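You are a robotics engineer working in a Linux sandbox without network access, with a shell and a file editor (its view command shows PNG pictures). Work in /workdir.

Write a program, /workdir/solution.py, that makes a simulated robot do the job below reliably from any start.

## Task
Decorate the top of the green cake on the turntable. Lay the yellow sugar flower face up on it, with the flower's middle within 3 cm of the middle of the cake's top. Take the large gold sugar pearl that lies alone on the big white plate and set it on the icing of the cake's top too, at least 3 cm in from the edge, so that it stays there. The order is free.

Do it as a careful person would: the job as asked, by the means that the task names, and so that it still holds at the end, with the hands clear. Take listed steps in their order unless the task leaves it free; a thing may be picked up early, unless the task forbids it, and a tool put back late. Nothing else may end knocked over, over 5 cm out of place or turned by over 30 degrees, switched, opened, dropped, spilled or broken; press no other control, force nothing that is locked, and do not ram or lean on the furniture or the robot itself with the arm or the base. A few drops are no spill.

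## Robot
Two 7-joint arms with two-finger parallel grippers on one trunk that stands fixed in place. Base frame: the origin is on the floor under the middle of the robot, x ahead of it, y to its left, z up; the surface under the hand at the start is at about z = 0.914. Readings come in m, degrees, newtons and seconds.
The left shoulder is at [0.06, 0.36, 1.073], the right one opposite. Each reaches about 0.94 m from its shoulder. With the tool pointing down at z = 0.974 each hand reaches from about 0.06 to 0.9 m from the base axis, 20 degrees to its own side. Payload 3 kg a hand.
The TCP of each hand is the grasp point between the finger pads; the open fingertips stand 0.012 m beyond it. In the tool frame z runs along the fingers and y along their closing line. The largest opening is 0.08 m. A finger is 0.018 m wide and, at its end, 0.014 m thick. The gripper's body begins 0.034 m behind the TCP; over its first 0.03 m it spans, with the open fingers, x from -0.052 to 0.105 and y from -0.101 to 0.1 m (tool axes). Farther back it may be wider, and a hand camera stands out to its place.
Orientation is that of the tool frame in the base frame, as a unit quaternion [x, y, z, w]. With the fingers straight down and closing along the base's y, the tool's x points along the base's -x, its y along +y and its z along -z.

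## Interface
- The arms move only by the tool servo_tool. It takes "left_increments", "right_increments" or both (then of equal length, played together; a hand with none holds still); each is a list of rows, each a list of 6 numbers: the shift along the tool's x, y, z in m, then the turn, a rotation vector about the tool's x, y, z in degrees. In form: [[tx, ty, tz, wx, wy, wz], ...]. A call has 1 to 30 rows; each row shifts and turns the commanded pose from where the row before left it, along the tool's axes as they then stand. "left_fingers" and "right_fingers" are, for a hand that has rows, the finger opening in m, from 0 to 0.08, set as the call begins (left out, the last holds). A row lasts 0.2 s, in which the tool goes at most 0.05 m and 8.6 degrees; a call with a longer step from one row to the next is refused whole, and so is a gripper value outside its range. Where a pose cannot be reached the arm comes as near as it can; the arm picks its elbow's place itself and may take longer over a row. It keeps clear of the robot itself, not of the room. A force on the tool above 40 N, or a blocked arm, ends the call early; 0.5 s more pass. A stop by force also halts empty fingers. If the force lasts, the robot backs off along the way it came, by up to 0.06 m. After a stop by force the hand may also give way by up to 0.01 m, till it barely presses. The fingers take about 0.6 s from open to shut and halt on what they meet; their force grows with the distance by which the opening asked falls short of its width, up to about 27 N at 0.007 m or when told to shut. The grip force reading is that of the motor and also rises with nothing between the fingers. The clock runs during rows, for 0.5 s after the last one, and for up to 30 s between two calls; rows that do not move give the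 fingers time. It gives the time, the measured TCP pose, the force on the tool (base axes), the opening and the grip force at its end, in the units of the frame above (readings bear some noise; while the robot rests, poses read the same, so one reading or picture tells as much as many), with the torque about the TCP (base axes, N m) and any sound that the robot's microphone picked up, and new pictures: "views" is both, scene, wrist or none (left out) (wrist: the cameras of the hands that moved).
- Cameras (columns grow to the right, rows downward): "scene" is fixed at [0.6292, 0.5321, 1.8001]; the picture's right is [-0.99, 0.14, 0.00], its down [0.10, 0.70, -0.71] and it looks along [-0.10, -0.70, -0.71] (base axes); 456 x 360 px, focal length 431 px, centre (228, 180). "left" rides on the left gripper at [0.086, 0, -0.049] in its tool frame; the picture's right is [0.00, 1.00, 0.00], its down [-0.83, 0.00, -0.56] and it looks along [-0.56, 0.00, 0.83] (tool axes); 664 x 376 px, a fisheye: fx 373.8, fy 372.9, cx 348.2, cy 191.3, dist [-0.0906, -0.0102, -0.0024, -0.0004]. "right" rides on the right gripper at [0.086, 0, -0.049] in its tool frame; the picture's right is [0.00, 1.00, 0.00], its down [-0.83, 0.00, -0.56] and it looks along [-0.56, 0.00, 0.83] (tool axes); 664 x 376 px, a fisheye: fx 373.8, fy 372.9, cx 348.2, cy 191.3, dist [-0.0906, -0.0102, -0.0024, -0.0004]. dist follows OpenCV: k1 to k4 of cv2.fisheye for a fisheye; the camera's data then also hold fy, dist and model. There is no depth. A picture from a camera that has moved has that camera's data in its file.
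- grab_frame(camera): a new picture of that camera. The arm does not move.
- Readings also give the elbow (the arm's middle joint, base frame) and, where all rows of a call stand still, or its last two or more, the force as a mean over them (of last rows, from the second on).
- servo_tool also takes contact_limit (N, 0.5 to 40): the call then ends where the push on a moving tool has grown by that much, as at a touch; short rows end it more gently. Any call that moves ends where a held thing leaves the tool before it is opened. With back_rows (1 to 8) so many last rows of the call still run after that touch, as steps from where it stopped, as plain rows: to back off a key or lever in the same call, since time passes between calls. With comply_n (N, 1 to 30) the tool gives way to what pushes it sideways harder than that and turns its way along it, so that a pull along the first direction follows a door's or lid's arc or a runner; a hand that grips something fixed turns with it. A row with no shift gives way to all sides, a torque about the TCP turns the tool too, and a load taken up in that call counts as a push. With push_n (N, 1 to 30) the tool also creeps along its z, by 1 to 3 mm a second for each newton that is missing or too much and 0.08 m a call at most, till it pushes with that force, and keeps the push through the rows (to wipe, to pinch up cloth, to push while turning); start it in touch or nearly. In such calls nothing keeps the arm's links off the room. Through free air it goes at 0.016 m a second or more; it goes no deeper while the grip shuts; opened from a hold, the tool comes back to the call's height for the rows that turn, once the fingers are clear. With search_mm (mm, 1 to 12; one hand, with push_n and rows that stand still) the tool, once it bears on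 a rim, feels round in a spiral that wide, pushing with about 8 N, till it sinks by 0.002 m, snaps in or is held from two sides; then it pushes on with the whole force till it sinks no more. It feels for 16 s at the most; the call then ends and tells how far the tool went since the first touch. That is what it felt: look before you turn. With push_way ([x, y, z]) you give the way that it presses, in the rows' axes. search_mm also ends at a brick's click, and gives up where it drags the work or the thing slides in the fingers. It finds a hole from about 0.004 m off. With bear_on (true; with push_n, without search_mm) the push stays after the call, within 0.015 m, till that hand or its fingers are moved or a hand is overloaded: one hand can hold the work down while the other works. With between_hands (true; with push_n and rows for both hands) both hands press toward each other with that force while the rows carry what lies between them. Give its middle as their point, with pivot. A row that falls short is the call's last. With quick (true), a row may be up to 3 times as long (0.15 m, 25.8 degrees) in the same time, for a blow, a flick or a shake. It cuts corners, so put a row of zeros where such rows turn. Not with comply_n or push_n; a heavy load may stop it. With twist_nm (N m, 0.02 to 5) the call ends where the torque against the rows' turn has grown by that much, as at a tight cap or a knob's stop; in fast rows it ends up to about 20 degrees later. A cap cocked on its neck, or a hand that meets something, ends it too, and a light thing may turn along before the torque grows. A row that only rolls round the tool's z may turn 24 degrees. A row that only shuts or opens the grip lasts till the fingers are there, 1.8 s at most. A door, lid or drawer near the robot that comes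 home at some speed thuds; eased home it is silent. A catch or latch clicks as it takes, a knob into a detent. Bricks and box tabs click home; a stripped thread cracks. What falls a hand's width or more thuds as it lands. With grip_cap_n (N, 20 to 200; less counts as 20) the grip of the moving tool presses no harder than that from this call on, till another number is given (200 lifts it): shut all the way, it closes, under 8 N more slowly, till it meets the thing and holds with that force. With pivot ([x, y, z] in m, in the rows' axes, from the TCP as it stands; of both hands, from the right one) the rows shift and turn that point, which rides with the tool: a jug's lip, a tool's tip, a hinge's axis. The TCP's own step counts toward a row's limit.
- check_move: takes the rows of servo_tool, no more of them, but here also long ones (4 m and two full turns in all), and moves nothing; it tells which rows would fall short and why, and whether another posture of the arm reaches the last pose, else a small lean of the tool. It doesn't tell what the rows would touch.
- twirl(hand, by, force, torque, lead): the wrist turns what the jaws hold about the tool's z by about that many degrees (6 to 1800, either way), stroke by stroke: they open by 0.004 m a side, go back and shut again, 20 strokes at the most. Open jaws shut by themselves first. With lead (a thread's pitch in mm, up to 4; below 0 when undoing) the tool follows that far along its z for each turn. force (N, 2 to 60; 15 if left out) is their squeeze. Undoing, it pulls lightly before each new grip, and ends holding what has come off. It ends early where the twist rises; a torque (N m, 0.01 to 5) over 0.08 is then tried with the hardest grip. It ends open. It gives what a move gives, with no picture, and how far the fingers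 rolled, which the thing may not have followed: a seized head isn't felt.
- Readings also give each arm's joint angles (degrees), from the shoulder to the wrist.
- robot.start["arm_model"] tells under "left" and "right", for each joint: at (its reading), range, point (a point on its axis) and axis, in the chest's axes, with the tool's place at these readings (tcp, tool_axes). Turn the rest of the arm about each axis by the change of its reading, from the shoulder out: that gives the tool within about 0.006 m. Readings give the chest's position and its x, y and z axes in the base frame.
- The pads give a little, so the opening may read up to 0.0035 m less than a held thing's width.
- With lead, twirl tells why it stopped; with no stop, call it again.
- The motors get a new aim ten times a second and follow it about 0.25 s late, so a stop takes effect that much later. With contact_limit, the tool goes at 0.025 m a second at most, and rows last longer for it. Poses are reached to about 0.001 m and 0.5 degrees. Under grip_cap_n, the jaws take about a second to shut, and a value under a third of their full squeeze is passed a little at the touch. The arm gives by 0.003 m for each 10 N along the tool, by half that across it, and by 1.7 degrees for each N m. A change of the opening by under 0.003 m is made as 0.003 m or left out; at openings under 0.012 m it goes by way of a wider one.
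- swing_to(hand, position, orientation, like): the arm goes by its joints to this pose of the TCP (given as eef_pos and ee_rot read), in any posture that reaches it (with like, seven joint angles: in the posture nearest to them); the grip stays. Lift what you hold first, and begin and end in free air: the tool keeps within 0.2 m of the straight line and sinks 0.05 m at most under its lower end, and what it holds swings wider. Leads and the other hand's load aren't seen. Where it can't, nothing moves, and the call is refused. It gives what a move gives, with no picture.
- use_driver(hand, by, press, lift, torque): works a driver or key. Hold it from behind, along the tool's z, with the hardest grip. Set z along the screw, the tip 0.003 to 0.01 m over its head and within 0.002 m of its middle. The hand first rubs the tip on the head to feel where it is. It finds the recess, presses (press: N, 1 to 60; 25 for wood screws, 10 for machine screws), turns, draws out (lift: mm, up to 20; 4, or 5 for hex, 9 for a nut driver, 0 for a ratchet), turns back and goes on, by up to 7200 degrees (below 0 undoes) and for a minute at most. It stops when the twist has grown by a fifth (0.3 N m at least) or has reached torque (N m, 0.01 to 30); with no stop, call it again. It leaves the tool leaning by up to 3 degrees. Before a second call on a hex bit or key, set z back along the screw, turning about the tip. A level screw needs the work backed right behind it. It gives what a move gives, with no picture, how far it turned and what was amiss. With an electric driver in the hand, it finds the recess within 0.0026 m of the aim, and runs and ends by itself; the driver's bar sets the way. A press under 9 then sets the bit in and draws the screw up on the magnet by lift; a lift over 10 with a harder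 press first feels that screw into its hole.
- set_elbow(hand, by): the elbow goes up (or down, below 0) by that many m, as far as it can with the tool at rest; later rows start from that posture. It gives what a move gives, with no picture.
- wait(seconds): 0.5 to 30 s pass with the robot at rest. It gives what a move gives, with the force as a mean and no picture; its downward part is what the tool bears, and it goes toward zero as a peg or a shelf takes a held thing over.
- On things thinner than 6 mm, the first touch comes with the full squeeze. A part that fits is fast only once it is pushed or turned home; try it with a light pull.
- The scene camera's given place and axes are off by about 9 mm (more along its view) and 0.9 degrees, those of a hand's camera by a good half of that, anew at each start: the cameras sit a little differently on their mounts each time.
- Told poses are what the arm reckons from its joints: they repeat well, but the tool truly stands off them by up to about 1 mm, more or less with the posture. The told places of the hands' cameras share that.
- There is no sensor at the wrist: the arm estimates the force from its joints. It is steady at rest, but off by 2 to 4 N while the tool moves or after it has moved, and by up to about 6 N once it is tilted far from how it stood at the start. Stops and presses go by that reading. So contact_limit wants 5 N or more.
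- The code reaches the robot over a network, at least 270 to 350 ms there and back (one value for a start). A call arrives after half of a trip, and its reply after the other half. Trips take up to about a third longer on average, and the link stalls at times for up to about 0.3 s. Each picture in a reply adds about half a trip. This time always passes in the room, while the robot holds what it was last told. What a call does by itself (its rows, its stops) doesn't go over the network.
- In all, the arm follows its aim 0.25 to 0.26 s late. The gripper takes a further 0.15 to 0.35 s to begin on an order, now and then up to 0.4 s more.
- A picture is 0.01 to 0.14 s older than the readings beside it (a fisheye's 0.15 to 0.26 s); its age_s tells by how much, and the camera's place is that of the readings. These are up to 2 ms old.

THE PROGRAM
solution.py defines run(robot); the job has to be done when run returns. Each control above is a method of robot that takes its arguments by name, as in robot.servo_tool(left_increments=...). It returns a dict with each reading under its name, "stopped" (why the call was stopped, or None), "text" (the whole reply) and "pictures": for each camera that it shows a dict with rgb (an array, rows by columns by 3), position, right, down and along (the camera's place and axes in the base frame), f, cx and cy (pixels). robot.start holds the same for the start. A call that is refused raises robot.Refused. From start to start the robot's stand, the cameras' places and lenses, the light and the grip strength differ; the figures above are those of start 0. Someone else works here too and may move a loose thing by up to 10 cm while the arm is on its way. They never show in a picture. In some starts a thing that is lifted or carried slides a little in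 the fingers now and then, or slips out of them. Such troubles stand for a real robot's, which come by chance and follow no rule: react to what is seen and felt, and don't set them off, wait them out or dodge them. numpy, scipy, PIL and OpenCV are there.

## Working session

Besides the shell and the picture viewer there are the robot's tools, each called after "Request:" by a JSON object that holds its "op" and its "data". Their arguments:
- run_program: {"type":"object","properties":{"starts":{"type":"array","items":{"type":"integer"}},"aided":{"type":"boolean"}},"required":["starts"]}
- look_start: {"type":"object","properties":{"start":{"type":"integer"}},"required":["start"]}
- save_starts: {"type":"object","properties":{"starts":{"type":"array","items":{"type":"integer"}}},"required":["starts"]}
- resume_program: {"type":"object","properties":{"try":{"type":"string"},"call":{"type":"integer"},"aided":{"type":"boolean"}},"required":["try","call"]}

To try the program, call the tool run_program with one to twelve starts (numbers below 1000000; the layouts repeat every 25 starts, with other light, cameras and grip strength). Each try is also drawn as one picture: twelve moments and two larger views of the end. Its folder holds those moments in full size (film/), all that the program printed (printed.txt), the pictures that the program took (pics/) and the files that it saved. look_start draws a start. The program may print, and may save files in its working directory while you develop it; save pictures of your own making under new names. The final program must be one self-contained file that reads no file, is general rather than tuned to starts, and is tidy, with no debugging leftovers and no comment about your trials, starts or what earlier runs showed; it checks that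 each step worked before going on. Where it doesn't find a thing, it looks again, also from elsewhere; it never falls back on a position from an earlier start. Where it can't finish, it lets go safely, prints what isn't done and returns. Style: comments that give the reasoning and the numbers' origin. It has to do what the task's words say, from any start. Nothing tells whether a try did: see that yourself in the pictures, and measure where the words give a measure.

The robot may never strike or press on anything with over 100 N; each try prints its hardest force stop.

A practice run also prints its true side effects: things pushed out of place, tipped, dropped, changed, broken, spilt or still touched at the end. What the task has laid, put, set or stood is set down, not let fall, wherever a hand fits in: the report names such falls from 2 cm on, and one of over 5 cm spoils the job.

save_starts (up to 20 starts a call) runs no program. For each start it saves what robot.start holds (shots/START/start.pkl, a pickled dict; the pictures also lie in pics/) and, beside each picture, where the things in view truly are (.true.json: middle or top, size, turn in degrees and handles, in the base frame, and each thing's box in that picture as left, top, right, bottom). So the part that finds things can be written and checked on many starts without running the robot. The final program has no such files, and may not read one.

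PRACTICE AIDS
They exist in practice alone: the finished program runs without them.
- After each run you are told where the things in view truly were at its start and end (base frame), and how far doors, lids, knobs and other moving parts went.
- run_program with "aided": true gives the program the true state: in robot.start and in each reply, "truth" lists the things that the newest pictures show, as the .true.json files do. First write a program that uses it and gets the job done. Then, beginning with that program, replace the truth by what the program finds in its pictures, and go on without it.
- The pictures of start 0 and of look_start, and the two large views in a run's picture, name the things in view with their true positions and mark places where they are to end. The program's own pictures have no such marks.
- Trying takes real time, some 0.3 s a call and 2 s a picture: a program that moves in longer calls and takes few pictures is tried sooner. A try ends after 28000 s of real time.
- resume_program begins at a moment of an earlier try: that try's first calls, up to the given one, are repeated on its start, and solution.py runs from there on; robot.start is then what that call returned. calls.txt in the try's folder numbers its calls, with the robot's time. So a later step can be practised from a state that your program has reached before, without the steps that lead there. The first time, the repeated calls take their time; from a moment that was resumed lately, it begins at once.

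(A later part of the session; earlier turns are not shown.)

```bash
cd /workdir; cat dev/p3_move.py dev/p4_job.py dev/p9_log.py
```

```text
# ---------------------------------------------------------------- moving

def hand_points():
    """Points on the hand and wrist (tool frame), from the description and a side view."""
    def box(xs, ys, zs):
        spans = [np.linspace(a, b, int((b - a) / 0.015) + 2) for a, b in (xs, ys, zs)]
        return np.stack(np.meshgrid(*spans), axis=-1).reshape(-1, 3)

    wrist = [0.046 * heading(a) - z * UP for a in range(0, 360, 20)
             for z in np.linspace(0.1, 0.29, 12)]
    return np.vstack([
        box((-0.009, 0.009), (-0.04, 0.04), (-0.034, 0.012)),     # fingers, opened for a pick
        box((-0.028, 0.028), (-0.102, 0.102), (-0.1, -0.036)),    # body
        box((-0.052, -0.03), (-0.04, 0.04), (-0.078, -0.04)),     # box on its front
        box((-0.04, 0.04), (-0.092, -0.04), (-0.155, -0.1)),      # bulge of the last link
        [[x, y, z] for y in (-0.012, 0.012)                       # corners of the camera
         for x, z in ((0.095, -0.044), (0.106, -0.064), (0.072, -0.058), (0.086, -0.079))],
        wrist])


HAND = hand_points()


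def outside(*excesses):
    """Distance from a block, given by how far a point exceeds each of its bounds."""
    excesses = np.stack(excesses, axis=-1)
    return norm(np.maximum(excesses, 0)) + np.minimum(excesses.max(axis=-1), 0)


def clearance(cake, position, axes, skip_fingers=False):
    """The hand's least distance from the cake, the turntable and the wall cupboard."""
    points = (HAND[HAND[:, 2] < -0.035] if skip_fingers else HAND) @ axes.T + position
    x, y, z = (points - cake.top).T
    beyond = np.hypot(x, y) - cake.radius
    return min(outside(beyond, z).min(),
               outside(beyond - PLATTER_OVERHANG, z - PLATTER_TOP, PLATTER_TOP - 0.025 - z).min(),
               outside(CUPBOARD_FRONT - x, CUPBOARD_BOTTOM - z).min(),
               outside(HANDLES_FRONT - x, HANDLES_BOTTOM - z, y - HANDLES_SIDE).min())


def between(start, end, share):
    """The pose a share of the straight way from one pose to another."""
    turn = Rotation.from_matrix(start[1].T @ end[1]).as_rotvec()
    return (start[0] + share * (end[0] - start[0]),
            start[1] @ Rotation.from_rotvec(share * turn).as_matrix())


class Arm:
    """Straight moves of one hand, and its latest readings."""

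    def __init__(self, robot, side):
        self.robot, self.side = robot, side
        self.reply = robot.start
        self.load = None     # the decoration in the fingers

    def read(self, name):
        return self.reply[f"{self.side}_{name}"]

    @property
    def position(self):
        return np.array(self.read("eef_pos"))

    @property
    def axes(self):
        return Rotation.from_quat(self.read("ee_rot")).as_matrix()

    def _rows(self, position, axes, shares):
        """Rows that go these shares of the way from the present pose to the given one."""
        turn = Rotation.from_matrix(self.axes.T @ axes).as_rotvec()
        shift = self.axes.T @ (position - self.position)
        done = np.cumsum(shares) - shares
        return [np.r_[Rotation.from_rotvec(-turn * before).apply(shift * share),
                      np.degrees(turn) * share].tolist() for before, share in zip(done, shares)]

    def _play(self, rows, opening=None, **options):
        options[f"{self.side}_increments"] = rows
        if opening is not None:
            options[f"{self.side}_fingers"] = float(opening)
        self.reply = self.robot.servo_tool(**options)
        # Fingers that hold nothing read about 0.1 N.
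        if self.load and self.read("grasp_force") < 1.0:
            name, self.load = self.load.name, None
            raise Setback(f"the {name} slipped out of the fingers")

    def reaches(self, position, axes):
        rows = self._rows(position, axes, np.full(8, 1 / 8))
        reply = self.robot.check_move(**{f"{self.side}_increments": rows})
        return f"{self.side} hand would fall short" not in reply

    def move(self, position, axes=None, speed=0.22, opening=None, **options):
        """Go straight to a pose, at most `speed` m and 40 degrees a second, easing in and out."""
        axes = self.axes if axes is None else axes
        angle = np.degrees(Rotation.from_matrix(self.axes.T @ axes).magnitude())
        seconds = max(norm(position - self.position) / speed, angle / 40)
        count = max(int(np.ceil(seconds / 0.2)), 1)
        shares = np.ones(count) if count < 3 else np.r_[0.5, np.ones(count - 1), 0.5]
        rows = self._rows(position, axes, shares / shares.sum())
        for first in range(0, len(rows), 30):
            self._play(rows[first:first + 30], opening, **options)
            if self.reply["stopped"]:
                raise Setback(f"a move was stopped: {self.reply['stopped']}")
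        if norm(position - self.position) > 0.01:
            raise Setback("the arm fell short of a pose")

    def nudge(self, rise, opening=None):
        """A tiny step up or down, then rest. Returns the upward force, steady only at rest."""
        self._play([[*(self.axes.T @ UP * rise).tolist(), 0, 0, 0], [0] * 6], opening)
        return self.read("ft_force")[2]

    def pinch(self, thing):
        """Close just far enough to hold the thing; False if it is not between the fingers.

        Sugar petals break at about 16 N, under the least force cap. The squeeze grows by 2 N for
        each mm that the opening falls short, so steps of 3 mm (the least) end at 4 to 10 N.
        """
        for opening in thing.touch_width - 0.003 * np.arange(3):
            self._play([[0] * 6], opening)
            if self.read("grasp_force") > 4.0:
                self.load = thing
                return True
        return False

    def release(self, opening, rise=0.0):
        self.load = None
        self.nudge(rise, opening)
        self._play([[0] * 6], opening)


# ---------------------------------------------------------------- the job

class Decorator:
    def __init__(self, robot):
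        self.robot = robot
        self.arm = Arm(robot, "right")
        self.whites = {name: white_of(p) for name, p in robot.start["pictures"].items()}
        self.seat_error = np.zeros(6)
        self.cake = None
        self.last_seen = {}  # decoration -> where it was last seen, or lost

    # Getting about

    def go(self, position, axes, **options):
        """Travel to a pose: straight if that is clear, else by way of the room before the cake."""
        def drawn_back(pose):
            x, y, z = pose[0]
            return np.array([min(x, self.cake.top[0] - 0.27), y, max(z, COUNTER_Z + 0.09)]), pose[1]

        start, end = (self.arm.position, self.arm.axes), (position, axes)
        wanted = min(0.025, *(clearance(self.cake, *pose) - 0.003 for pose in (start, end)))
        for stops in ([], [drawn_back(start)], [drawn_back(end)],
                      [drawn_back(start), drawn_back(end)]):
            route = [start, *stops, end]
            if all(clearance(self.cake, *between(a, b, share)) > wanted
                   for a, b in zip(route, route[1:]) for share in np.linspace(0, 1, 25)):
                for pose in route[1:]:
                    self.arm.move(*pose, speed=0.15 if self.arm.load else 0.22, **options)
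                return
        raise Setback("there is no clear way past the cake")

    def look(self, camera="right"):
        picture = self.robot.grab_frame(camera=camera)["pictures"][camera]
        return View(picture, self.whites[camera], self.seat_error if camera == "right" else None)

    def look_at(self, target, distance, yaw, lean, right=0.0, down=0.0):
        """A picture from this viewpoint, or from the nearest to it that has room for the hand."""
        for farther in (0.0, 0.04, 0.08, 0.15):
            for turn, tip in ((0, 0), (0, 12), (-25, 0), (-25, 12), (-45, 12), (25, 12), (-25, 25)):
                pose = viewpoint(target, distance + farther, yaw + turn, lean + tip, right, down)
                if clearance(self.cake, *pose) > 0.025:
                    self.go(*pose)
                    return self.look()
        raise Setback("there is no room for a look")

    def view_cake(self):
        return self.look_at(self.cake.top, 0.27, 0, 22)

    # Finding things

    def guess_cake(self, views):
        """A first idea of the cake, good to 0.03, from where the cameras see most green."""
        seen = [(view.origin, unit(view.rays(outline).mean(axis=0))) for view in views
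                if (outline := view.cake_outline()) is not None]
        if len(seen) < 2:
            return None
        middle, _ = meeting_point(*zip(*seen))
        return Cake(middle + 0.09 * UP, 0.1)

    def cake_views(self):
        return [self.look_at(self.cake.top, 0.29, 0, 48, 0, 5), self.view_cake()]

    def sight(self, view, thing, expected, within):
        """The decoration's outline, if the picture shows it that near to the expected place."""
        for place in spot(view, thing, self.cake):
            if norm((place - expected)[:2]) < within + 0.015:
                if abs(place[2] - expected[2]) < 0.02:
                    place = view.on_level(unit(place - view.origin), expected[2])
                sighting = measure(view, thing, place)
                if sighting:
                    self.last_seen[thing] = sighting.place
                    return sighting
        return None

    def search_places(self, thing):
        """Where to look closely: the last known place, then what wider views suggest."""
        if thing in self.last_seen:
            yield self.last_seen[thing]
        for y in (0.05, -0.3, 0.25):
            view = self.look_at(np.array([0.55, y, COUNTER_Z]), 0.42, 0, 0, 0, -5)
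            yield from spot(view, thing, self.cake)[:2]
        yield from spot(self.view_cake(), thing, self.cake)[:2]
        for camera in ("left", "scene"):
            yield from spot(self.look(camera), thing, self.cake)[:1]

    def find(self, thing):
        """A sighting of the decoration from close by."""
        for place in self.search_places(thing):
            for _ in range(2):
                view = self.view_cake() if self.cake.carries(place) \
                    else self.look_at(place, 0.2, bearing(place), 0)
                sighting = self.sight(view, thing, place, 0.15)
                if sighting is None:
                    break
                if norm(sighting.place - place) < 0.04 or self.cake.carries(sighting.place):
                    return sighting
                place = sighting.place
        raise Setback(f"the {thing.name} is not to be seen")

    def calibrate(self):
        """Find how the camera sits on the hand; a ball's middle is the same from all sides."""
        sightings = [self.find(PEARL)]
        place = sightings[0].place
        for distance, turn, lean, right, down in ((0.15, 45, 18, -25, 0), (0.14, 0, -10, 0, -15),
                                                  (0.15, -55, 18, 25, 0), (0.22, -20, 28, 0, -15)):
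            view = self.look_at(place, distance, bearing(place) + turn, lean, right, down)
            sightings.append(self.sight(view, PEARL, place, 0.03))
            if sightings[-1] is None:
                raise Setback("the pearl is no longer where it was")
        seat_error, self.last_seen[PEARL], miss = fit_seat(sightings)
        print("seat", seat_error[:3] * 1000, np.degrees(seat_error[3:]), self.last_seen[PEARL], miss)
        if miss > 0.001:
            raise Setback("the views of the pearl do not agree")
        self.seat_error = seat_error

    # Picking and placing

    def grasp_pose(self, thing, place, yaw, lean):
        """The fingertips' lowest edge 1.3 mm over the ground and 6 mm short of the middle."""
        axes = attitude(yaw, lean)
        heel = place - 0.006 * heading(yaw) + (0.0013 - thing.seen_height) * UP
        return heel - axes @ HEEL, axes

    def choose_grasp(self, thing, sighting):
        """Yaw and lean for the pick: as usual as leaves the hand room on its way in and out."""
        on_cake = self.cake.carries(sighting.place)
        usual_yaw = 0.0 if on_cake else bearing(sighting.place) - 10
        usual_lean = thing.place_lean if on_cake else thing.pick_lean
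        if thing is FLOWER:   # one petal against one pad and two against the other cannot twist
            nearest = (sighting.petal_yaw - 90 - usual_yaw + 18) % 36 - 18
            turns = nearest + 36 * np.arange(-2, 3)
        else:
            turns = 15 * np.arange(-5, 6)
        options = []
        for turn in turns:
            for tip in (0, -7, 6, 15, 25):
                yaw, lean = usual_yaw + turn, usual_lean + tip
                position, axes = self.grasp_pose(thing, sighting.place, yaw, lean)
                room = min(clearance(self.cake, position - back * axes[:, 2], axes, on_cake)
                           for back in (0.0, 0.02, 0.04) + (() if on_cake else (0.07,)))
                if room > 0.005 and (HAND @ axes[2]).min() + position[2] > COUNTER_Z:
                    cost = abs(turn) / 30 + abs(tip) / 5 + max(0.02 - room, 0) / 0.002
                    options.append((cost, yaw, lean))
        for _, yaw, lean in sorted(options)[:6]:
            if self.arm.reaches(*self.grasp_pose(thing, sighting.place, yaw, lean)):
                return yaw, lean
        raise Setback(f"the hand cannot get at the {thing.name}")

    def pick(self, thing):
        """Take the decoration up. Returns the middle of its underside in the tool frame."""
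        far = self.find(thing)
        yaw, lean = self.choose_grasp(thing, far)
        position, axes = self.grasp_pose(thing, far.place, yaw, lean)
        self.go(position - 0.04 * axes[:, 2], axes, opening=thing.touch_width + 0.02)
        near = self.sight(self.look(), thing, far.place, 0.01)
        if near is None:
            raise Setback(f"the {thing.name} is no longer where it was")
        place, miss = meeting_point([far.view.origin, near.view.origin], [far.ray, near.ray])
        print(thing.name, "far", far.place, round(far.radius, 4), round(far.petal_yaw), "near", near.place, round(near.radius, 4), round(near.petal_yaw), "tri", place, round(miss, 4), "yaw", round(yaw), lean)
        if thing is FLOWER:
            place = far.place
        position, axes = self.grasp_pose(thing, place, yaw, lean)
        self.arm.move(position - 0.008 * axes[:, 2], axes, speed=0.05)
        self.arm.move(position, axes, speed=0.015, contact_limit=5)
        if not self.arm.pinch(thing):
            raise Setback(f"the fingers missed the {thing.name}")
        foot = self.arm.axes.T @ (place - thing.seen_height * UP - self.arm.position)
        self.look()
        self.arm.move(position - 0.07 * axes[:, 2], axes, speed=0.08)
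        return foot

    def put(self, thing, foot):
        axes = attitude(0, thing.place_lean)
        self.go(self.cake.top + [-0.2, 0, 0.04], axes)
        print("recheck", fit_cake([self.look()], self.cake))
        target = self.cake.top + ([-0.013, 0, 0] if thing is FLOWER else [-0.048, -0.018, 0])
        position = target - axes @ foot
        print("room", clearance(self.cake, position + 0.018 * UP, axes, True))
        self.arm.move(position + 0.018 * UP, axes, speed=0.08)
        self.look()
        self.arm.move(position + 0.008 * UP, axes, speed=0.015, contact_limit=5)
        forces = [self.arm.nudge(-0.0008)]
        while self.arm.position[2] > position[2] - 0.004 and len(forces) < 20:
            forces.append(self.arm.nudge(-0.0008))
            if forces[-1] - min(forces[-4:]) > 1.5:
                break
        print("touch", thing.name, round(1000 * (self.arm.position[2] - position[2]), 1), forces)
        self.arm.release(thing.touch_width + 0.012, rise=0.001)
        self.arm.move(self.arm.position - 0.022 * axes[:, 2], axes, speed=0.04)
        sighting = self.sight(self.view_cake(), thing, target + thing.seen_height * UP, 0.08)
        print("placed", sighting and (sighting.place, sighting.radius))

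    def attempt(self, step):
        for _ in range(4):
            try:
                return step()
            except Setback as setback:
                print("SETBACK", setback, self.arm.reply["stopped"], self.arm.position)
                self.look(); self.look("scene")
                self.arm.release(0.05)
                if self.arm.position[2] < COUNTER_Z + 0.08:
                    self.arm.move(self.arm.position - 0.04 * self.arm.axes[:, 2])

    def decorate(self):
        views = [View(p, self.whites[name]) for name, p in self.robot.start["pictures"].items()]
        self.cake = self.guess_cake(views)
        for thing in (FLOWER, PEARL):
            places = [p for view in views if view.fisheye is not None for p in spot(view, thing, self.cake)[:1]]
            if places:
                self.last_seen[thing] = places[0]
        Arm(self.robot, "left").move(np.array([0.33, 0.47, 1.36]), attitude(-20, 0))
        views = self.cake_views()
        self.cake = fit_cake(views)
        print("cake", self.cake)
        self.attempt(self.calibrate)
        for view in views:
            view.reseat(self.seat_error)
        self.cake = fit_cake(views)
        print("cake", self.cake)
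        for thing in (FLOWER, PEARL):
            self.attempt(lambda: self.put(thing, self.pick(thing)))


def run(robot):
    Decorator(robot).decorate()


# ---- development logging only
import pickle
np.set_printoptions(precision=4, suppress=True)
_run = run
class _Spy:
    def __init__(s, robot):
        s._r = robot; s.start = robot.start; s.Refused = robot.Refused; s.log = []; s.last = robot.start; s.seen = {}; s.n = 0
        s._truth(robot.start)
    def _truth(s, r):
        for t in r.get('truth') or []:
            if t['name'] in ('yellow sugar flower', 'large gold pearl', 'cake top'):
                v = (t.get('centre', t.get('top')), t['yaw'], t.get('tilt'))
                if s.seen.get(t['name']) != v: print('   TRUTH', t['name'], v)
                s.seen[t['name']] = v
    def __getattr__(s, name):
        f = getattr(s._r, name)
        def call(**kw):
            r = f(**kw); s.n += 1
            if name == 'grab_frame':
                c = kw['camera']
                s.log.append((f'call {s.n}', c, r['pictures'][c], {k: v for k, v in s.last.items() if k not in ('pictures', 'arm_model')}, r.get('truth')))
                print('   pic', len(s.log) - 1, c); s._truth(r)
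            elif 'right_eef_pos' in r:
                s.last = r
                extra = [l for l in r['text'].split('\n') if not l.startswith(('left', 'right', 'chest', 'clock'))]
                print(f"   .{s.n} t={r['clock']} {r['right_eef_pos']} F={r['right_ft_force']} w={r['right_width']} g={r['right_grasp_force']}", r['stopped'] or '', extra or '')
            return r
        return call
def run(robot):
    spy = _Spy(robot)
    try: _run(spy)
    finally: pickle.dump(spy.log, open('log.pkl', 'wb'))
```

Request:
{"op": "run_program", "data": {"starts": [1,3,5,7], "aided": true}}

```text
start 1: the program ran to its end; ended at 127 s after 96 calls; force stops 0; side effects: flower tipped; picture: runs/007_start1/film.png
truly, at the start (base frame, m): yellow sugar flower middle [0.49, -0.1, 0.918], turned -90.0 degrees; cake top top [0.785, -0.147, 1.197], turned -90.0 degrees; large gold pearl middle [0.46, 0.11, 0.927], turned -90.0 degrees
truly, at the end (base frame, m): yellow sugar flower middle [0.623, -0.066, 0.918], turned 16.0 degrees; cake top top [0.785, -0.147, 1.197], turned -90.0 degrees; large gold pearl middle [0.737, -0.164, 1.204], turned -131.0 degrees; green cake middle [0.785, -0.147, 1.122], turned -90.0 degrees; cake board middle [0.782, -0.149, 1.045], turned -90.0 degrees; turntable platter middle [0.781, -0.155, 1.037], turned to -0.0 degrees (shut 0.0, open 360.0); cake turntable middle [0.781, -0.155, 0.968], turned -90.0 degrees; third wall cupboard cupboard door middle [0.78, -0.139, 1.746], turned to 0.0 degrees (shut 0.0, open 94.0); pink icing comb middle [0.58, -0.25, 0.915], turned -90.0 degrees; small paint bowl middle [0.631, 0.044, 0.937], turned -85.0 degrees
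truly, parts that move: turntable platter turns from 0 (shut) to 360 (open) degrees: 0 at the start, 0 to 0 on the way, -0 at the end; third wall cupboard cupboard door turns from 0 (shut) to 94 (open) degrees: 0 at the start, 0 to 0 on the way, 0 at the end; wide black brush bristles turns from 0 (shut) to 55 (open) degrees: 0.4 at the start, 0.4 to 0.4 on the way, 0.4 at the end; fine red brush bristles turns from 0 (shut) to 55 (open) degrees: 0.3 at the start, 0.3 to 0.3 on the way, 0.3 at the end; wooden paint brush bristles turns from 0 (shut) to 55 (open) degrees: 0.3 at the start, 0.3 to 0.3 on the way, 0.3 at the end; top tool cabinet drawer slides from 0 (shut) to 475 (open) mm: 0 at the start, 0 to 0 on the way, 0 at the end
0638  0.9358]
   pic 23 right
   pic 24 scene
   .67 t=86.4 [0.6128, -0.0637, 0.9358] F=[-0.5, 0.2, 1.3] w=0.05 g=0.0  
   .68 t=87.4 [0.6128, -0.0637, 0.9358] F=[-0.4, 0.1, 1.2] w=0.05 g=0.1  
   .69 t=88.6 [0.5982, -0.053, 0.9715] F=[-1.2, 1.3, 1.2] w=0.05 g=0.1  
   .70 t=92.0 [0.4422, 0.0912, 1.0445] F=[0.6, -1.0, 0.0] w=0.05 g=0.0  
   pic 25 right
   .73 t=94.6 [0.4503, 0.1047, 0.9741] F=[0.0, -0.3, 0.0] w=0.035 g=0.1  
   pic 26 right
pearl far [0.4578 0.1109 0.9273] 0.0068 0 near [0.458  0.1107 0.9273] 0.0069 0 tri [0.4578 0.1107 0.9274] 0.0001 yaw 40 14.0
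   .75 t=96.9 [0.4562, 0.1091, 0.9434] F=[0.2, -0.4, 1.0] w=0.035 g=0.1  
   .76 t=98.5 [0.4574, 0.1108, 0.9356] F=[-0.5, 1.1, 1.3] w=0.035 g=0.1  
   .77 t=100.0 [0.4573, 0.1108, 0.9357] F=[-0.3, 0.1, 0.9] w=0.0148 g=0.1  
   .78 t=101.5 [0.4573, 0.1108, 0.9356] F=[-0.3, 0.0, 0.9] w=0.0131 g=4.7  
   pic 27 right
   TRUTH large gold pearl ([0.459, 0.112, 0.927], -90.0, 8)
   .80 t=104.0 [0.4461, 0.1002, 1.0033] F=[0.2, -0.5, -0.6] w=0.0131 g=4.2  
   .81 t=107.7 [0.5842, -0.1456, 1.2354] F=[-0.6, 1.0, -1.0] w=0.0131 g=4.4  
   pic 28 right
   TRUTH large gold pearl ([0.587, -0.145, 1.225], -130.0, 10)
recheck Cake(top=array([ 0.7774, -0.1445,  1.1958]), radius=np.float64(0.10135423707077895))
room 0.02385029665309886
   .83 t=111.2 [0.7334, -0.1631, 1.2287] F=[-1.7, 0.6, 0.0] w=0.0131 g=4.6  
   pic 29 right
   TRUTH large gold pearl ([0.736, -0.163, 1.219], -130.0, 9)
   .85 t=113.4 [0.734, -0.1634, 1.2189] F=[0.2, 1.1, 1.1] w=0.0131 g=4.4  
   .86 t=114.7 [0.734, -0.1634, 1.2178] F=[0.2, 0.9, 1.7] w=0.0131 g=4.8  
   .87 t=115.9 [0.734, -0.1635, 1.217] F=[-0.8, 1.2, 1.0] w=0.0131 g=5.0  
   .88 t=117.1 [0.7342, -0.1635, 1.216] F=[-0.6, 1.2, 1.4] w=0.0131 g=4.8  
   .89 t=118.3 [0.7341, -0.1635, 1.2155] F=[-1.1, 1.3, 1.4] w=0.0131 g=4.4  
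   .90 t=119.6 [0.7339, -0.1635, 1.2146] F=[-0.2, 0.0, 0.2] w=0.0131 g=4.7  
   .91 t=120.8 [0.7339, -0.1635, 1.2141] F=[-0.7, -0.8, 1.8] w=0.0131 g=4.5  
touch pearl 3.3 [1.7, 1.0, 1.4, 1.4, 0.2, 1.8]
   .92 t=122.4 [0.7338, -0.1635, 1.2151] F=[-0.8, -1.5, 0.9] w=0.0272 g=0.1  
   .93 t=123.5 [0.7338, -0.1635, 1.2151] F=[-0.9, -1.5, 0.9] w=0.0272 g=0.0  
   .94 t=125.1 [0.7267, -0.1636, 1.2358] F=[0.2, -0.5, -0.5] w=0.0272 g=0.1  
   .95 t=126.7 [0.6572, -0.146, 1.3324] F=[-0.5, 0.6, 0.2] w=0.0272 g=0.0  
   pic 30 right
   TRUTH large gold pearl ([0.737, -0.164, 1.204], -131.0, 9)
placed (array([ 0.7365, -0.1626,  1.2028]), np.float64(0.006866854429713793))

start 3: the program ran to its end; ended at 122 s after 87 calls; force stops 0; side effects: none; picture: runs/007_start3/film.png
truly, at the start (base frame, m): yellow sugar flower middle [0.54, -0.1, 0.918], turned -90.0 degrees; cake top top [0.835, -0.146, 1.197], turned -90.0 degrees; large gold pearl middle [0.51, 0.11, 0.927], turned -90.0 degrees
truly, at the end (base frame, m): yellow sugar flower middle [0.823, -0.146, 1.202], turned -125.0 degrees; cake top top [0.835, -0.146, 1.197], turned -90.0 degrees; large gold pearl middle [0.788, -0.164, 1.204], turned -128.0 degrees; green cake middle [0.835, -0.146, 1.122], turned -90.0 degrees; cake board middle [0.832, -0.149, 1.045], turned -90.0 degrees; turntable platter middle [0.831, -0.155, 1.037], turned to -0.1 degrees (shut 0.0, open 360.0); cake turntable middle [0.831, -0.155, 0.968], turned -90.0 degrees; third wall cupboard cupboard door middle [0.83, -0.138, 1.746], turned to 0.0 degrees (shut 0.0, open 94.0); small paint bowl middle [0.678, 0.03, 0.937], turned -90.0 degrees; pink icing comb middle [0.63, -0.25, 0.915], turned -90.0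 degrees
truly, parts that move: turntable platter turns from 0 (shut) to 360 (open) degrees: 0 at the start, -0.1 to 1 on the way, -0.1 at the end; wooden paint brush bristles turns from 0 (shut) to 55 (open) degrees: 0.3 at the start, 0.3 to 0.3 on the way, 0.3 at the end; third wall cupboard cupboard door turns from 0 (shut) to 94 (open) degrees: 0 at the start, 0 to 0 on the way, 0 at the end; wide black brush bristles turns from 0 (shut) to 55 (open) degrees: 0.4 at the start, 0.4 to 0.4 on the way, 0.4 at the end; fine red brush bristles turns from 0 (shut) to 55 (open) degrees: 0.3 at the start, 0.3 to 0.3 on the way, 0.3 at the end; top tool cabinet drawer slides from 0 (shut) to 475 (open) mm: 0 at the start, 0 to 0 on the way, 0 at the end; left base cupboard door turns from 0 (shut) to 108 (open) degrees: 0 at the start, 0 to 0 on the way, 0 at the end
-0.2, 0.5, 0.3] w=0.0349 g=0.0  
   pic 19 right
pearl far [0.5088 0.1092 0.9254] 0.0068 0 near [0.5095 0.1099 0.9254] 0.0069 0 tri [0.5082 0.1088 0.9265] 0.0001 yaw 36 14.0
   .62 t=85.1 [0.5066, 0.1078, 0.9424] F=[-1.4, -0.4, 2.1] w=0.0349 g=0.0  
   .63 t=86.8 [0.5081, 0.1082, 0.9351] F=[0.1, 1.0, -0.3] w=0.0349 g=0.0  
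   .64 t=88.2 [0.5081, 0.1082, 0.9351] F=[0.1, 1.0, -0.2] w=0.0148 g=0.0  
   .65 t=89.8 [0.5081, 0.1082, 0.935] F=[0.3, 0.9, -0.3] w=0.0133 g=3.6  
   .66 t=91.1 [0.5081, 0.1082, 0.935] F=[0.3, 0.9, -0.2] w=0.0127 g=12.4  
   pic 20 right
   .68 t=93.8 [0.495, 0.099, 1.0026] F=[-0.6, 0.3, -0.6] w=0.0127 g=12.8  
   .69 t=97.6 [0.6345, -0.1466, 1.2337] F=[-1.9, 0.2, 0.3] w=0.0127 g=12.6  
   pic 21 right
   TRUTH large gold pearl ([0.637, -0.146, 1.226], -126.0, 5)
recheck Cake(top=array([ 0.8298, -0.1467,  1.1943]), radius=np.float64(0.10178368111037929))
room 0.023192615355352067
   .71 t=101.3 [0.7845, -0.165, 1.2283] F=[-2.7, 1.4, 0.2] w=0.0127 g=12.9  
   pic 22 right
   TRUTH large gold pearl ([0.788, -0.165, 1.22], -126.0, 5)
   .73 t=103.8 [0.7852, -0.1648, 1.217] F=[-1.1, 1.0, 1.0] w=0.0127 g=12.5  
   .74 t=105.1 [0.7851, -0.1647, 1.2161] F=[-1.3, 1.4, 1.1] w=0.0127 g=12.6  
   .75 t=106.4 [0.7855, -0.1649, 1.2152] F=[-1.5, 0.4, 0.6] w=0.0127 g=12.4  
   .76 t=107.7 [0.7854, -0.1647, 1.2143] F=[-1.5, 0.5, 0.8] w=0.0127 g=12.6  
   .77 t=109.0 [0.7854, -0.1647, 1.2143] F=[-1.5, 0.5, 0.9] w=0.0127 g=13.0  
   .78 t=110.3 [0.7854, -0.1647, 1.2133] F=[-1.3, 0.2, 0.6] w=0.0127 g=12.3  
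   .79 t=111.6 [0.7844, -0.1647, 1.2123] F=[-1.4, 1.0, 0.3] w=0.0127 g=12.9  
   .80 t=112.9 [0.7844, -0.1646, 1.2115] F=[-1.4, 1.2, 1.2] w=0.0127 g=12.5  
   .81 t=114.2 [0.7848, -0.1648, 1.2104] F=[-0.4, 0.6, 1.5] w=0.0127 g=13.2  
   .82 t=115.5 [0.7847, -0.1648, 1.2103] F=[-0.5, 0.5, 3.1] w=0.0127 g=12.7  
touch pearl 0.6 [1.1, 0.6, 0.8, 0.9, 0.6, 0.3, 1.2, 1.5, 3.1]
   .83 t=117.1 [0.7846, -0.1646, 1.2105] F=[-1.7, -0.6, -0.1] w=0.0267 g=0.1  
   .84 t=118.2 [0.7846, -0.1646, 1.2107] F=[-2.2, -0.6, 1.5] w=0.0267 g=0.0  
   .85 t=119.9 [0.7775, -0.1645, 1.2314] F=[-0.6, -1.3, -0.6] w=0.0267 g=0.1  
   .86 t=121.6 [0.709, -0.1469, 1.3306] F=[-0.9, -0.4, -0.2] w=0.0267 g=0.0  
   pic 23 right
   TRUTH yellow sugar flower ([0.823, -0.146, 1.202], -125.0, 5)
   TRUTH cake top ([0.835, -0.146, 1.197], -90.0, None)
   TRUTH large gold pearl ([0.788, -0.164, 1.204], -128.0, 4)
placed (array([ 0.7872, -0.1639,  1.2013]), np.float64(0.006874211758009717))

start 5: the program ran to its end; ended at 120 s after 81 calls; force stops 0; side effects: none; picture: runs/007_start5/film.png
truly, at the start (base frame, m): yellow sugar flower middle [0.49, -0.15, 0.918], turned -90.0 degrees; cake top top [0.785, -0.196, 1.197], turned -90.0 degrees; large gold pearl middle [0.46, 0.06, 0.927], turned -90.0 degrees
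truly, at the end (base frame, m): yellow sugar flower middle [0.772, -0.196, 1.202], turned -91.0 degrees; cake top top [0.785, -0.197, 1.197], turned -92.0 degrees; large gold pearl middle [0.738, -0.213, 1.204], turned -128.0 degrees; green cake middle [0.785, -0.197, 1.122], turned -92.0 degrees; cake board middle [0.783, -0.199, 1.045], turned -92.0 degrees; turntable platter middle [0.781, -0.205, 1.037], turned to -1.9 degrees (shut 0.0, open 360.0); cake turntable middle [0.781, -0.205, 0.968], turned -90.0 degrees; third wall cupboard cupboard door middle [0.78, -0.188, 1.746], turned to 0.0 degrees (shut 0.0, open 94.0); small paint bowl middle [0.628, -0.02, 0.937], turned -90.0 degrees; pink icing comb middle [0.58, -0.3, 0.915], turned -90.0 degrees
truly, parts that move: turntable platter turns from 0 (shut) to 360 (open) degrees: 0 at the start, -1.9 to 0.3 on the way, -1.9 at the end; wooden paint brush bristles turns from 0 (shut) to 55 (open) degrees: 0.3 at the start, 0.3 to 0.3 on the way, 0.3 at the end; third wall cupboard cupboard door turns from 0 (shut) to 94 (open) degrees: 0 at the start, 0 to 0 on the way, 0 at the end; wide black brush bristles turns from 0 (shut) to 55 (open) degrees: 0.4 at the start, 0.4 to 0.4 on the way, 0.4 at the end; fine red brush bristles turns from 0 (shut) to 55 (open) degrees: 0.3 at the start, 0.3 to 0.3 on the way, 0.3 at the end; top tool cabinet drawer slides from 0 (shut) to 475 (open) mm: 0 at the start, 0 to 0 on the way, 0 at the end
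, 1.5] w=0.0347 g=0.0  
   .55 t=82.3 [0.4608, 0.0603, 0.9352] F=[0.0, -0.1, 1.6] w=0.0148 g=0.1  
   .56 t=83.9 [0.4608, 0.0603, 0.9352] F=[0.0, -0.2, 1.6] w=0.0133 g=3.8  
   .57 t=85.2 [0.4608, 0.0603, 0.9352] F=[0.0, -0.2, 1.5] w=0.0129 g=12.8  
   pic 15 right
   TRUTH large gold pearl ([0.461, 0.059, 0.927], -90.0, 8)
   .59 t=87.9 [0.4476, 0.0489, 1.0026] F=[-0.3, 0.5, 0.4] w=0.0129 g=11.8  
   .60 t=91.5 [0.5879, -0.1952, 1.2375] F=[-1.9, 1.4, 0.8] w=0.0129 g=12.7  
   pic 16 right
   TRUTH large gold pearl ([0.588, -0.195, 1.23], -126.0, 9)
recheck Cake(top=array([ 0.782 , -0.197 ,  1.1969]), radius=np.float64(0.10245367988573051))
room 0.02380377349797658
   .62 t=95.2 [0.7384, -0.2134, 1.2305] F=[-1.4, 1.0, 1.8] w=0.0129 g=12.8  
   pic 17 right
   TRUTH large gold pearl ([0.739, -0.214, 1.223], -126.0, 9)
   .64 t=97.8 [0.7387, -0.2145, 1.2208] F=[-0.5, 0.3, 2.9] w=0.0129 g=12.1  
   .65 t=99.0 [0.7387, -0.2145, 1.2198] F=[0.0, 0.3, 2.6] w=0.0129 g=12.7  
   .66 t=100.3 [0.7385, -0.2145, 1.2188] F=[0.0, 0.4, 2.9] w=0.0129 g=12.6  
   .67 t=101.6 [0.7387, -0.2147, 1.2177] F=[-0.2, 0.4, 2.7] w=0.0129 g=12.2  
   .68 t=102.9 [0.7386, -0.2147, 1.2178] F=[-0.1, 0.4, 2.8] w=0.0129 g=12.1  
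   .69 t=104.2 [0.7384, -0.2142, 1.2169] F=[-0.3, 0.7, 2.7] w=0.0129 g=12.1  
   .70 t=105.5 [0.7385, -0.2145, 1.2162] F=[-0.9, 0.6, 2.5] w=0.0129 g=12.8  
   .71 t=106.8 [0.7385, -0.2144, 1.215] F=[-1.2, 0.7, 2.6] w=0.0129 g=12.3  
   .72 t=108.1 [0.7385, -0.2148, 1.214] F=[-1.0, 0.2, 2.7] w=0.0129 g=12.3  
   .73 t=109.4 [0.7387, -0.2147, 1.213] F=[-1.0, 1.1, 2.8] w=0.0129 g=12.4  
   .74 t=110.7 [0.7386, -0.2149, 1.2122] F=[-1.3, 1.1, 3.4] w=0.0129 g=12.9  
   .75 t=112.0 [0.7386, -0.2149, 1.2117] F=[-0.8, 1.1, 4.1] w=0.0129 g=12.7  
   .76 t=113.3 [0.7385, -0.2146, 1.2115] F=[-0.4, 1.2, 5.5] w=0.0129 g=12.9  
touch pearl -0.7 [2.6, 2.9, 2.7, 2.8, 2.7, 2.5, 2.6, 2.7, 2.8, 3.4, 4.1, 5.5]
   .77 t=114.8 [0.7384, -0.2145, 1.2117] F=[-1.1, 0.8, 3.0] w=0.0269 g=0.0  
   .78 t=116.0 [0.7385, -0.2146, 1.2117] F=[-0.8, 0.8, 2.8] w=0.0269 g=0.1  
   .79 t=117.7 [0.7312, -0.2143, 1.2321] F=[-1.1, -0.6, 0.7] w=0.0269 g=0.1  
   .80 t=119.5 [0.661, -0.1964, 1.3346] F=[-0.7, -0.5, 0.6] w=0.0269 g=0.0  
   pic 18 right
   TRUTH yellow sugar flower ([0.772, -0.196, 1.202], -91.0, 4)
   TRUTH cake top ([0.785, -0.197, 1.197], -92.0, None)
   TRUTH large gold pearl ([0.738, -0.213, 1.204], -128.0, 7)
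placed (array([ 0.7397, -0.214 ,  1.2039]), np.float64(0.0068396343467260695))

start 7: the program ran to its end; ended at 98 s after 69 calls; force stops 0; side effects: none; picture: runs/007_start7/film.png
truly, at the start (base frame, m): yellow sugar flower middle [0.49, -0.1, 0.918], turned -90.0 degrees; cake top top [0.785, -0.147, 1.197], turned -90.0 degrees; large gold pearl middle [0.46, 0.11, 0.927], turned -90.0 degrees
truly, at the end (base frame, m): yellow sugar flower middle [0.774, -0.149, 1.202], turned -126.0 degrees; cake top top [0.785, -0.146, 1.197], turned -89.0 degrees; large gold pearl middle [0.74, -0.167, 1.204], turned -128.0 degrees; green cake middle [0.785, -0.146, 1.122], turned -89.0 degrees; cake board middle [0.782, -0.149, 1.045], turned -89.0 degrees; turntable platter middle [0.781, -0.155, 1.037], turned to 0.8 degrees (shut 0.0, open 360.0); cake turntable middle [0.781, -0.155, 0.968], turned -90.0 degrees; third wall cupboard cupboard door middle [0.78, -0.139, 1.746], turned to 0.0 degrees (shut 0.0, open 94.0); small paint bowl middle [0.628, 0.029, 0.937], turned -90.0 degrees; pink icing comb middle [0.58, -0.25, 0.915], turned -90.0 degrees
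truly, parts that move: turntable platter turns from 0 (shut) to 360 (open) degrees: 0 at the start, 0 to 0.8 on the way, 0.8 at the end; wooden paint brush bristles turns from 0 (shut) to 55 (open) degrees: 0.3 at the start, 0.3 to 0.3 on the way, 0.3 at the end; third wall cupboard cupboard door turns from 0 (shut) to 94 (open) degrees: 0 at the start, 0 to 0 on the way, 0 at the end; wide black brush bristles turns from 0 (shut) to 55 (open) degrees: 0.4 at the start, 0.4 to 0.4 on the way, 0.4 at the end; fine red brush bristles turns from 0 (shut) to 55 (open) degrees: 0.3 at the start, 0.3 to 0.3 on the way, 0.3 at the end; top tool cabinet drawer slides from 0 (shut) to 475 (open) mm: 0 at the start, 0 to 0 on the way, 0 at the end
[-0.2, -3.3, -2.6] w=0.0434 g=0.1  
   pic 12 right
   TRUTH yellow sugar flower ([0.774, -0.149, 1.202], -126.0, 7)
placed (array([ 0.7755, -0.1503,  1.1993]), np.float64(0.016569738105267302))
   .43 t=63.1 [0.443, 0.0886, 1.0411] F=[-2.1, -2.7, -1.0] w=0.0434 g=0.1  
   pic 13 right
   .46 t=65.6 [0.4518, 0.1005, 0.972] F=[0.0, -1.4, -0.8] w=0.0353 g=0.0  
   pic 14 right
pearl far [0.4593 0.1067 0.9249] 0.0068 0 near [0.4598 0.1082 0.9249] 0.0069 0 tri [0.4585 0.1064 0.9263] 0.0005 yaw 39 14.0
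   .48 t=68.0 [0.4568, 0.1045, 0.9425] F=[-2.0, -1.4, -1.1] w=0.0353 g=0.0  
   .49 t=69.6 [0.4585, 0.1067, 0.9338] F=[-0.8, -1.1, 0.6] w=0.0353 g=0.4  
   .50 t=71.1 [0.4584, 0.1066, 0.9337] F=[0.4, -0.8, -1.1] w=0.0154 g=0.1  
   .51 t=72.6 [0.4584, 0.1066, 0.9337] F=[0.3, -0.8, -1.1] w=0.0126 g=15.5  
   pic 15 right
   TRUTH large gold pearl ([0.461, 0.109, 0.927], -90.0, 4)
   .53 t=75.1 [0.4452, 0.0954, 1.003] F=[0.0, -2.0, -3.1] w=0.0134 g=4.4  
   .54 t=78.7 [0.5866, -0.1473, 1.2329] F=[-0.3, -2.7, -1.8] w=0.0134 g=4.2  
   pic 16 right
   TRUTH large gold pearl ([0.59, -0.147, 1.226], -129.0, 7)
recheck Cake(top=array([ 0.7797, -0.1482,  1.1933]), radius=np.float64(0.10163893996427176))
room 0.02408543783697801
   .56 t=82.2 [0.7358, -0.1665, 1.226] F=[-0.1, -1.2, -2.5] w=0.0134 g=4.8  
   pic 17 right
   TRUTH large gold pearl ([0.74, -0.167, 1.22], -129.0, 7)
   .58 t=84.6 [0.7358, -0.1668, 1.2163] F=[0.1, -1.3, -1.4] w=0.0134 g=4.1  
   .59 t=85.8 [0.736, -0.1667, 1.2153] F=[-0.5, -1.9, -1.5] w=0.0134 g=4.2  
   .60 t=87.0 [0.7359, -0.1667, 1.2143] F=[-0.5, -1.8, -0.8] w=0.0134 g=4.8  
   .61 t=88.2 [0.7358, -0.1668, 1.2133] F=[-2.0, -2.4, -1.4] w=0.0134 g=4.2  
   .62 t=89.4 [0.7357, -0.1667, 1.2126] F=[-2.1, -1.7, -0.3] w=0.0134 g=4.3  
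   .63 t=90.6 [0.7357, -0.1665, 1.2116] F=[-1.0, -0.6, -1.1] w=0.0134 g=4.1  
   .64 t=91.8 [0.7356, -0.1665, 1.2112] F=[-1.5, -1.8, 0.5] w=0.0134 g=3.9  
touch pearl 3.6 [-1.5, -0.8, -1.4, -0.3, -1.1, 0.5]
   .65 t=93.5 [0.7359, -0.1664, 1.2113] F=[-1.1, -2.1, -0.9] w=0.0274 g=0.0  
   .66 t=94.5 [0.736, -0.1664, 1.2113] F=[-1.1, -2.0, -1.2] w=0.0274 g=0.1  
   .67 t=96.1 [0.7288, -0.1669, 1.2325] F=[0.3, -3.1, -2.2] w=0.0274 g=0.2  
   .68 t=97.9 [0.6594, -0.148, 1.3306] F=[0.4, -3.4, -2.5] w=0.0274 g=0.0  
   pic 18 right
   TRUTH cake top ([0.785, -0.146, 1.197], -89.0, None)
   TRUTH large gold pearl ([0.74, -0.167, 1.204], -128.0, 7)
placed (array([ 0.7403, -0.1689,  1.2003]), np.float64(0.006812323716758256))
```

```bash
nproc
```

```text
2
```

```bash
cd /workdir; head -150 runs/007_start1/printed.txt | cut -c1-260
```

```text
   TRUTH yellow sugar flower ([0.49, -0.1, 0.918], -90.0, 0)
   TRUTH cake top ([0.785, -0.147, 1.197], -90.0, None)
   TRUTH large gold pearl ([0.46, 0.11, 0.927], -90.0, 0)
   .1 t=2.9 [0.3709, -0.175, 1.431] F=[0.5, 0.6, 0.4] w=0.08 g=0.0  
   .2 t=5.5 [0.5801, -0.1403, 1.2573] F=[-1.1, 0.0, 1.0] w=0.08 g=0.0  
   pic 0 right
   .4 t=7.7 [0.6503, -0.1408, 1.3486] F=[-1.0, 0.3, 1.4] w=0.08 g=0.0  
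   pic 1 right
cake Cake(top=array([ 0.7822, -0.148 ,  1.1933]), radius=np.float64(0.1025733536039068))
   .6 t=11.4 [0.4354, 0.0894, 1.0366] F=[0.1, -0.6, 0.1] w=0.08 g=0.1  
   pic 2 right
   .8 t=14.4 [0.3991, 0.0957, 0.984] F=[1.1, -0.4, 0.5] w=0.08 g=0.1  
   pic 3 right
   .10 t=17.3 [0.4949, 0.1525, 0.996] F=[-0.9, -1.4, -0.5] w=0.08 g=0.1  
   pic 4 right
   .12 t=20.4 [0.4448, 0.0499, 0.9851] F=[0.2, 0.6, -0.2] w=0.08 g=0.0  
   pic 5 right
   .14 t=23.1 [0.4072, 0.0813, 1.0674] F=[0.7, 0.4, 0.3] w=0.08 g=0.0  
   pic 6 right
seat [0.4718 0.0071 3.3036] [-0.4582  0.3306 -0.0035] [0.4578 0.1106 0.9273] 0.00018670444782233232
cake Cake(top=array([ 0.7835, -0.1456,  1.1958]), radius=np.float64(0.10135423707077895))
   .16 t=25.8 [0.4568, -0.1175, 1.038] F=[-0.4, -0.5, 0.8] w=0.08 g=0.1  
   pic 7 right
   .19 t=28.2 [0.4759, -0.1078, 0.9669] F=[0.3, -0.3, -0.6] w=0.0509 g=0.0  
   pic 8 right
flower far [ 0.4882 -0.0988  0.92  ] 0.0155 -18 near [ 0.4887 -0.0989  0.92  ] 0.0158 -18 tri [ 0.4882 -0.0991  0.9203] 0.0002 yaw 36 20.0
   .21 t=30.6 [0.4844, -0.1009, 0.9367] F=[-0.3, 0.2, 0.9] w=0.0509 g=0.1  
   .22 t=32.2 [0.4868, -0.0999, 0.9291] F=[-0.1, -0.4, 1.9] w=0.0509 g=0.0  
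   .23 t=34.0 [0.4868, -0.0999, 0.9292] F=[-0.2, -0.4, 2.2] w=0.0314 g=1.4  
   .24 t=35.3 [0.4867, -0.0999, 0.9291] F=[-0.1, -0.6, 1.8] w=0.0287 g=14.5  
   pic 9 right
   TRUTH yellow sugar flower ([0.489, -0.098, 0.918], -90.0, 3)
   .26 t=37.8 [0.4676, -0.1141, 0.9954] F=[0.6, -0.2, -0.9] w=0.0289 g=7.4  
   .27 t=39.4 [0.5126, -0.1263, 1.0903] F=[-0.3, -0.2, -0.5] w=0.027 g=0.0 stopped in row 5 (right hand): the held thing left the tool; the commanded pose is now the measured one ['heard: thud', 'stopped in row 5 (right hand): the held thing left the tool; the
SETBACK the flower slipped out of the fingers stopped in row 5 (right hand): the held thing left the tool; the commanded pose is now the measured one [ 0.5126 -0.1263  1.0903]
   pic 10 right
   TRUTH yellow sugar flower ([0.623, -0.066, 0.918], 16.0, 180)
   pic 11 scene
   .30 t=42.1 [0.5126, -0.1263, 1.0904] F=[-0.4, -0.1, -0.3] w=0.05 g=0.2  
   .31 t=43.1 [0.5126, -0.1263, 1.0904] F=[-0.4, -0.2, -0.4] w=0.05 g=0.0  
   .32 t=45.0 [0.4665, -0.1128, 1.0374] F=[0.5, -0.6, 1.7] w=0.05 g=0.1  
   pic 12 right
   .34 t=47.1 [0.5698, -0.0899, 1.0287] F=[-0.3, -0.1, -0.6] w=0.05 g=0.0  
   pic 13 right
   .37 t=50.7 [0.5996, -0.0546, 0.9661] F=[-1.8, 0.0, 0.5] w=0.05 g=0.2  
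   pic 14 right
flower far [ 0.6163 -0.0673  0.92  ] 0.0148 17 near [ 0.6144 -0.06    0.92  ] 0.0146 15 tri [ 0.6209 -0.065   0.9159] 0.0005 yaw -37 26.0
   .39 t=53.1 [0.6115, -0.0635, 0.9371] F=[-1.6, -0.5, 1.2] w=0.05 g=0.1  
   .40 t=54.6 [0.6119, -0.0634, 0.9358] F=[-1.1, -0.2, 1.9] w=0.05 g=0.1 stopped in row 3 (right hand): the force on the tool changed by as much as was asked; the commanded pose now lies on the row's line, as far along as the tool got ["stopped in row 3 (right
SETBACK a move was stopped: stopped in row 3 (right hand): the force on the tool changed by as much as was asked; the commanded pose now lies on the row's line, as far along as the tool got stopped in row 3 (right hand): the force on the tool changed by as muc
   pic 15 right
   pic 16 scene
   .43 t=56.7 [0.612, -0.0634, 0.9357] F=[-1.1, -0.1, 2.1] w=0.05 g=0.1  
   .44 t=57.8 [0.612, -0.0634, 0.9357] F=[-1.2, -0.1, 2.1] w=0.05 g=0.0  
   .45 t=58.8 [0.5977, -0.054, 0.9711] F=[-0.6, 0.7, 0.6] w=0.05 g=0.1  
   .46 t=61.8 [0.5707, -0.0831, 1.0295] F=[0.8, 1.8, 0.6] w=0.05 g=0.1  
   pic 17 right
   .49 t=65.4 [0.6007, -0.0545, 0.9655] F=[-0.2, -0.8, 1.2] w=0.05 g=0.1  
   pic 18 right
flower far [ 0.6168 -0.0671  0.92  ] 0.0148 16 near [ 0.6144 -0.0599  0.92  ] 0.0146 15 tri [ 0.6211 -0.065   0.9159] 0.0004 yaw -38 26.0
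   .51 t=67.8 [0.6113, -0.0628, 0.9374] F=[-1.2, 1.4, 1.9] w=0.05 g=0.1  
   .52 t=69.5 [0.6131, -0.0634, 0.9355] F=[-1.5, -0.2, 2.6] w=0.05 g=0.1 stopped in row 4 (right hand): the force on the tool changed by as much as was asked; the commanded pose now lies on the row's line, as far along as the tool got ["stopped in row 4 (right
SETBACK a move was stopped: stopped in row 4 (right hand): the force on the tool changed by as much as was asked; the commanded pose now lies on the row's line, as far along as the tool got stopped in row 4 (right hand): the force on the tool changed by as muc
   pic 19 right
   pic 20 scene
   .55 t=71.7 [0.6127, -0.064, 0.9348] F=[0.1, 0.1, 2.7] w=0.05 g=0.1  
   .56 t=72.7 [0.6127, -0.0639, 0.9348] F=[0.1, 0.2, 2.6] w=0.05 g=0.0  
   .57 t=73.8 [0.5986, -0.0532, 0.9694] F=[-0.8, 0.7, -0.1] w=0.05 g=0.1  
   .58 t=76.7 [0.571, -0.0838, 1.0291] F=[0.8, 0.4, -0.2] w=0.05 g=0.0  
   pic 21 right
   .61 t=80.4 [0.5997, -0.0548, 0.9659] F=[-1.8, 0.0, 1.9] w=0.05 g=0.1  
   pic 22 right
flower far [ 0.6168 -0.0672  0.92  ] 0.0148 17 near [ 0.6148 -0.0607  0.92  ] 0.0146 16 tri [ 0.6209 -0.0653  0.9162] 0.0004 yaw -37 26.0
   .63 t=82.8 [0.6113, -0.0634, 0.9369] F=[-1.0, 1.1, 1.3] w=0.05 g=0.0  
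   .64 t=84.2 [0.6129, -0.0638, 0.9358] F=[-0.6, 0.1, 1.2] w=0.05 g=0.0 stopped in row 3 (right hand): the force on the tool changed by as much as was asked; the commanded pose now lies on the row's line, as far along as the tool got ["stopped in row 3 (right 
SETBACK a move was stopped: stopped in row 3 (right hand): the force on the tool changed by as much as was asked; the commanded pose now lies on the row's line, as far along as the tool got stopped in row 3 (right hand): the force on the tool changed by as muc
   pic 23 right
   pic 24 scene
   .67 t=86.4 [0.6128, -0.0637, 0.9358] F=[-0.5, 0.2, 1.3] w=0.05 g=0.0  
   .68 t=87.4 [0.6128, -0.0637, 0.9358] F=[-0.4, 0.1, 1.2] w=0.05 g=0.1  
   .69 t=88.6 [0.5982, -0.053, 0.9715] F=[-1.2, 1.3, 1.2] w=0.05 g=0.1  
   .70 t=92.0 [0.4422, 0.0912, 1.0445] F=[0.6, -1.0, 0.0] w=0.05 g=0.0  
   pic 25 right
   .73 t=94.6 [0.4503, 0.1047, 0.9741] F=[0.0, -0.3, 0.0] w=0.035 g=0.1  
   pic 26 right
pearl far [0.4578 0.1109 0.9273] 0.0068 0 near [0.458  0.1107 0.9273] 0.0069 0 tri [0.4578 0.1107 0.9274] 0.0001 yaw 40 14.0
   .75 t=96.9 [0.4562, 0.1091, 0.9434] F=[0.2, -0.4, 1.0] w=0.035 g=0.1  
   .76 t=98.5 [0.4574, 0.1108, 0.9356] F=[-0.5, 1.1, 1.3] w=0.035 g=0.1  
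   .77 t=100.0 [0.4573, 0.1108, 0.9357] F=[-0.3, 0.1, 0.9] w=0.0148 g=0.1  
   .78 t=101.5 [0.4573, 0.1108, 0.9356] F=[-0.3, 0.0, 0.9] w=0.0131 g=4.7  
   pic 27 right
   TRUTH large gold pearl ([0.459, 0.112, 0.927], -90.0, 8)
   .80 t=104.0 [0.4461, 0.1002, 1.0033] F=[0.2, -0.5, -0.6] w=0.0131 g=4.2  
   .81 t=107.7 [0.5842, -0.1456, 1.2354] F=[-0.6, 1.0, -1.0] w=0.0131 g=4.4  
   pic 28 right
   TRUTH large gold pearl ([0.587, -0.145, 1.225], -130.0, 10)
recheck Cake(top=array([ 0.7774, -0.1445,  1.1958]), radius=np.float64(0.10135423707077895))
room 0.02385029665309886
   .83 t=111.2 [0.7334, -0.1631, 1.2287] F=[-1.7, 0.6, 0.0] w=0.0131 g=4.6  
   pic 29 right
   TRUTH large gold pearl ([0.736, -0.163, 1.219], -130.0, 9)
   .85 t=113.4 [0.734, -0.1634, 1.2189] F=[0.2, 1.1, 1.1] w=0.0131 g=4.4  
   .86 t=114.7 [0.734, -0.1634, 1.2178] F=[0.2, 0.9, 1.7] w=0.0131 g=4.8  
   .87 t=115.9 [0.734, -0.1635, 1.217] F=[-0.8, 1.2, 1.0] w=0.0131 g=5.0  
   .88 t=117.1 [0.7342, -0.1635, 1.216] F=[-0.6, 1.2, 1.4] w=0.0131 g=4.8  
   .89 t=118.3 [0.7341, -0.1635, 1.2155] F=[-1.1, 1.3, 1.4] w=0.0131 g=4.4  
   .90 t=119.6 [0.7339, -0.1635, 1.2146] F=[-0.2, 0.0, 0.2] w=0.0131 g=4.7  
   .91 t=120.8 [0.7339, -0.1635, 1.2141] F=[-0.7, -0.8, 1.8] w=0.0131 g=4.5  
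touch pearl 3.3 [1.7, 1.0, 1.4, 1.4, 0.2, 1.8]
   .92 t=122.4 [0.7338, -0.1635, 1.2151] F=[-0.8, -1.5, 0.9] w=0.0272 g=0.1  
   .93 t=123.5 [0.7338, -0.1635, 1.2151] F=[-0.9, -1.5, 0.9] w=0.0272 g=0.0  
   .94 t=125.1 [0.7267, -0.1636, 1.2358] F=[0.2, -0.5, -0.5] w=0.0272 g=0.1  
   .95 t=126.7 [0.6572, -0.146, 1.3324] F=[-0.5, 0.6, 0.2] w=0.0272 g=0.0  
   pic 30 right
   TRUTH large gold pearl ([0.737, -0.164, 1.204], -131.0, 9)
placed (array([ 0.7365, -0.1626,  1.2028]), np.float64(0.006866854429713793))
```

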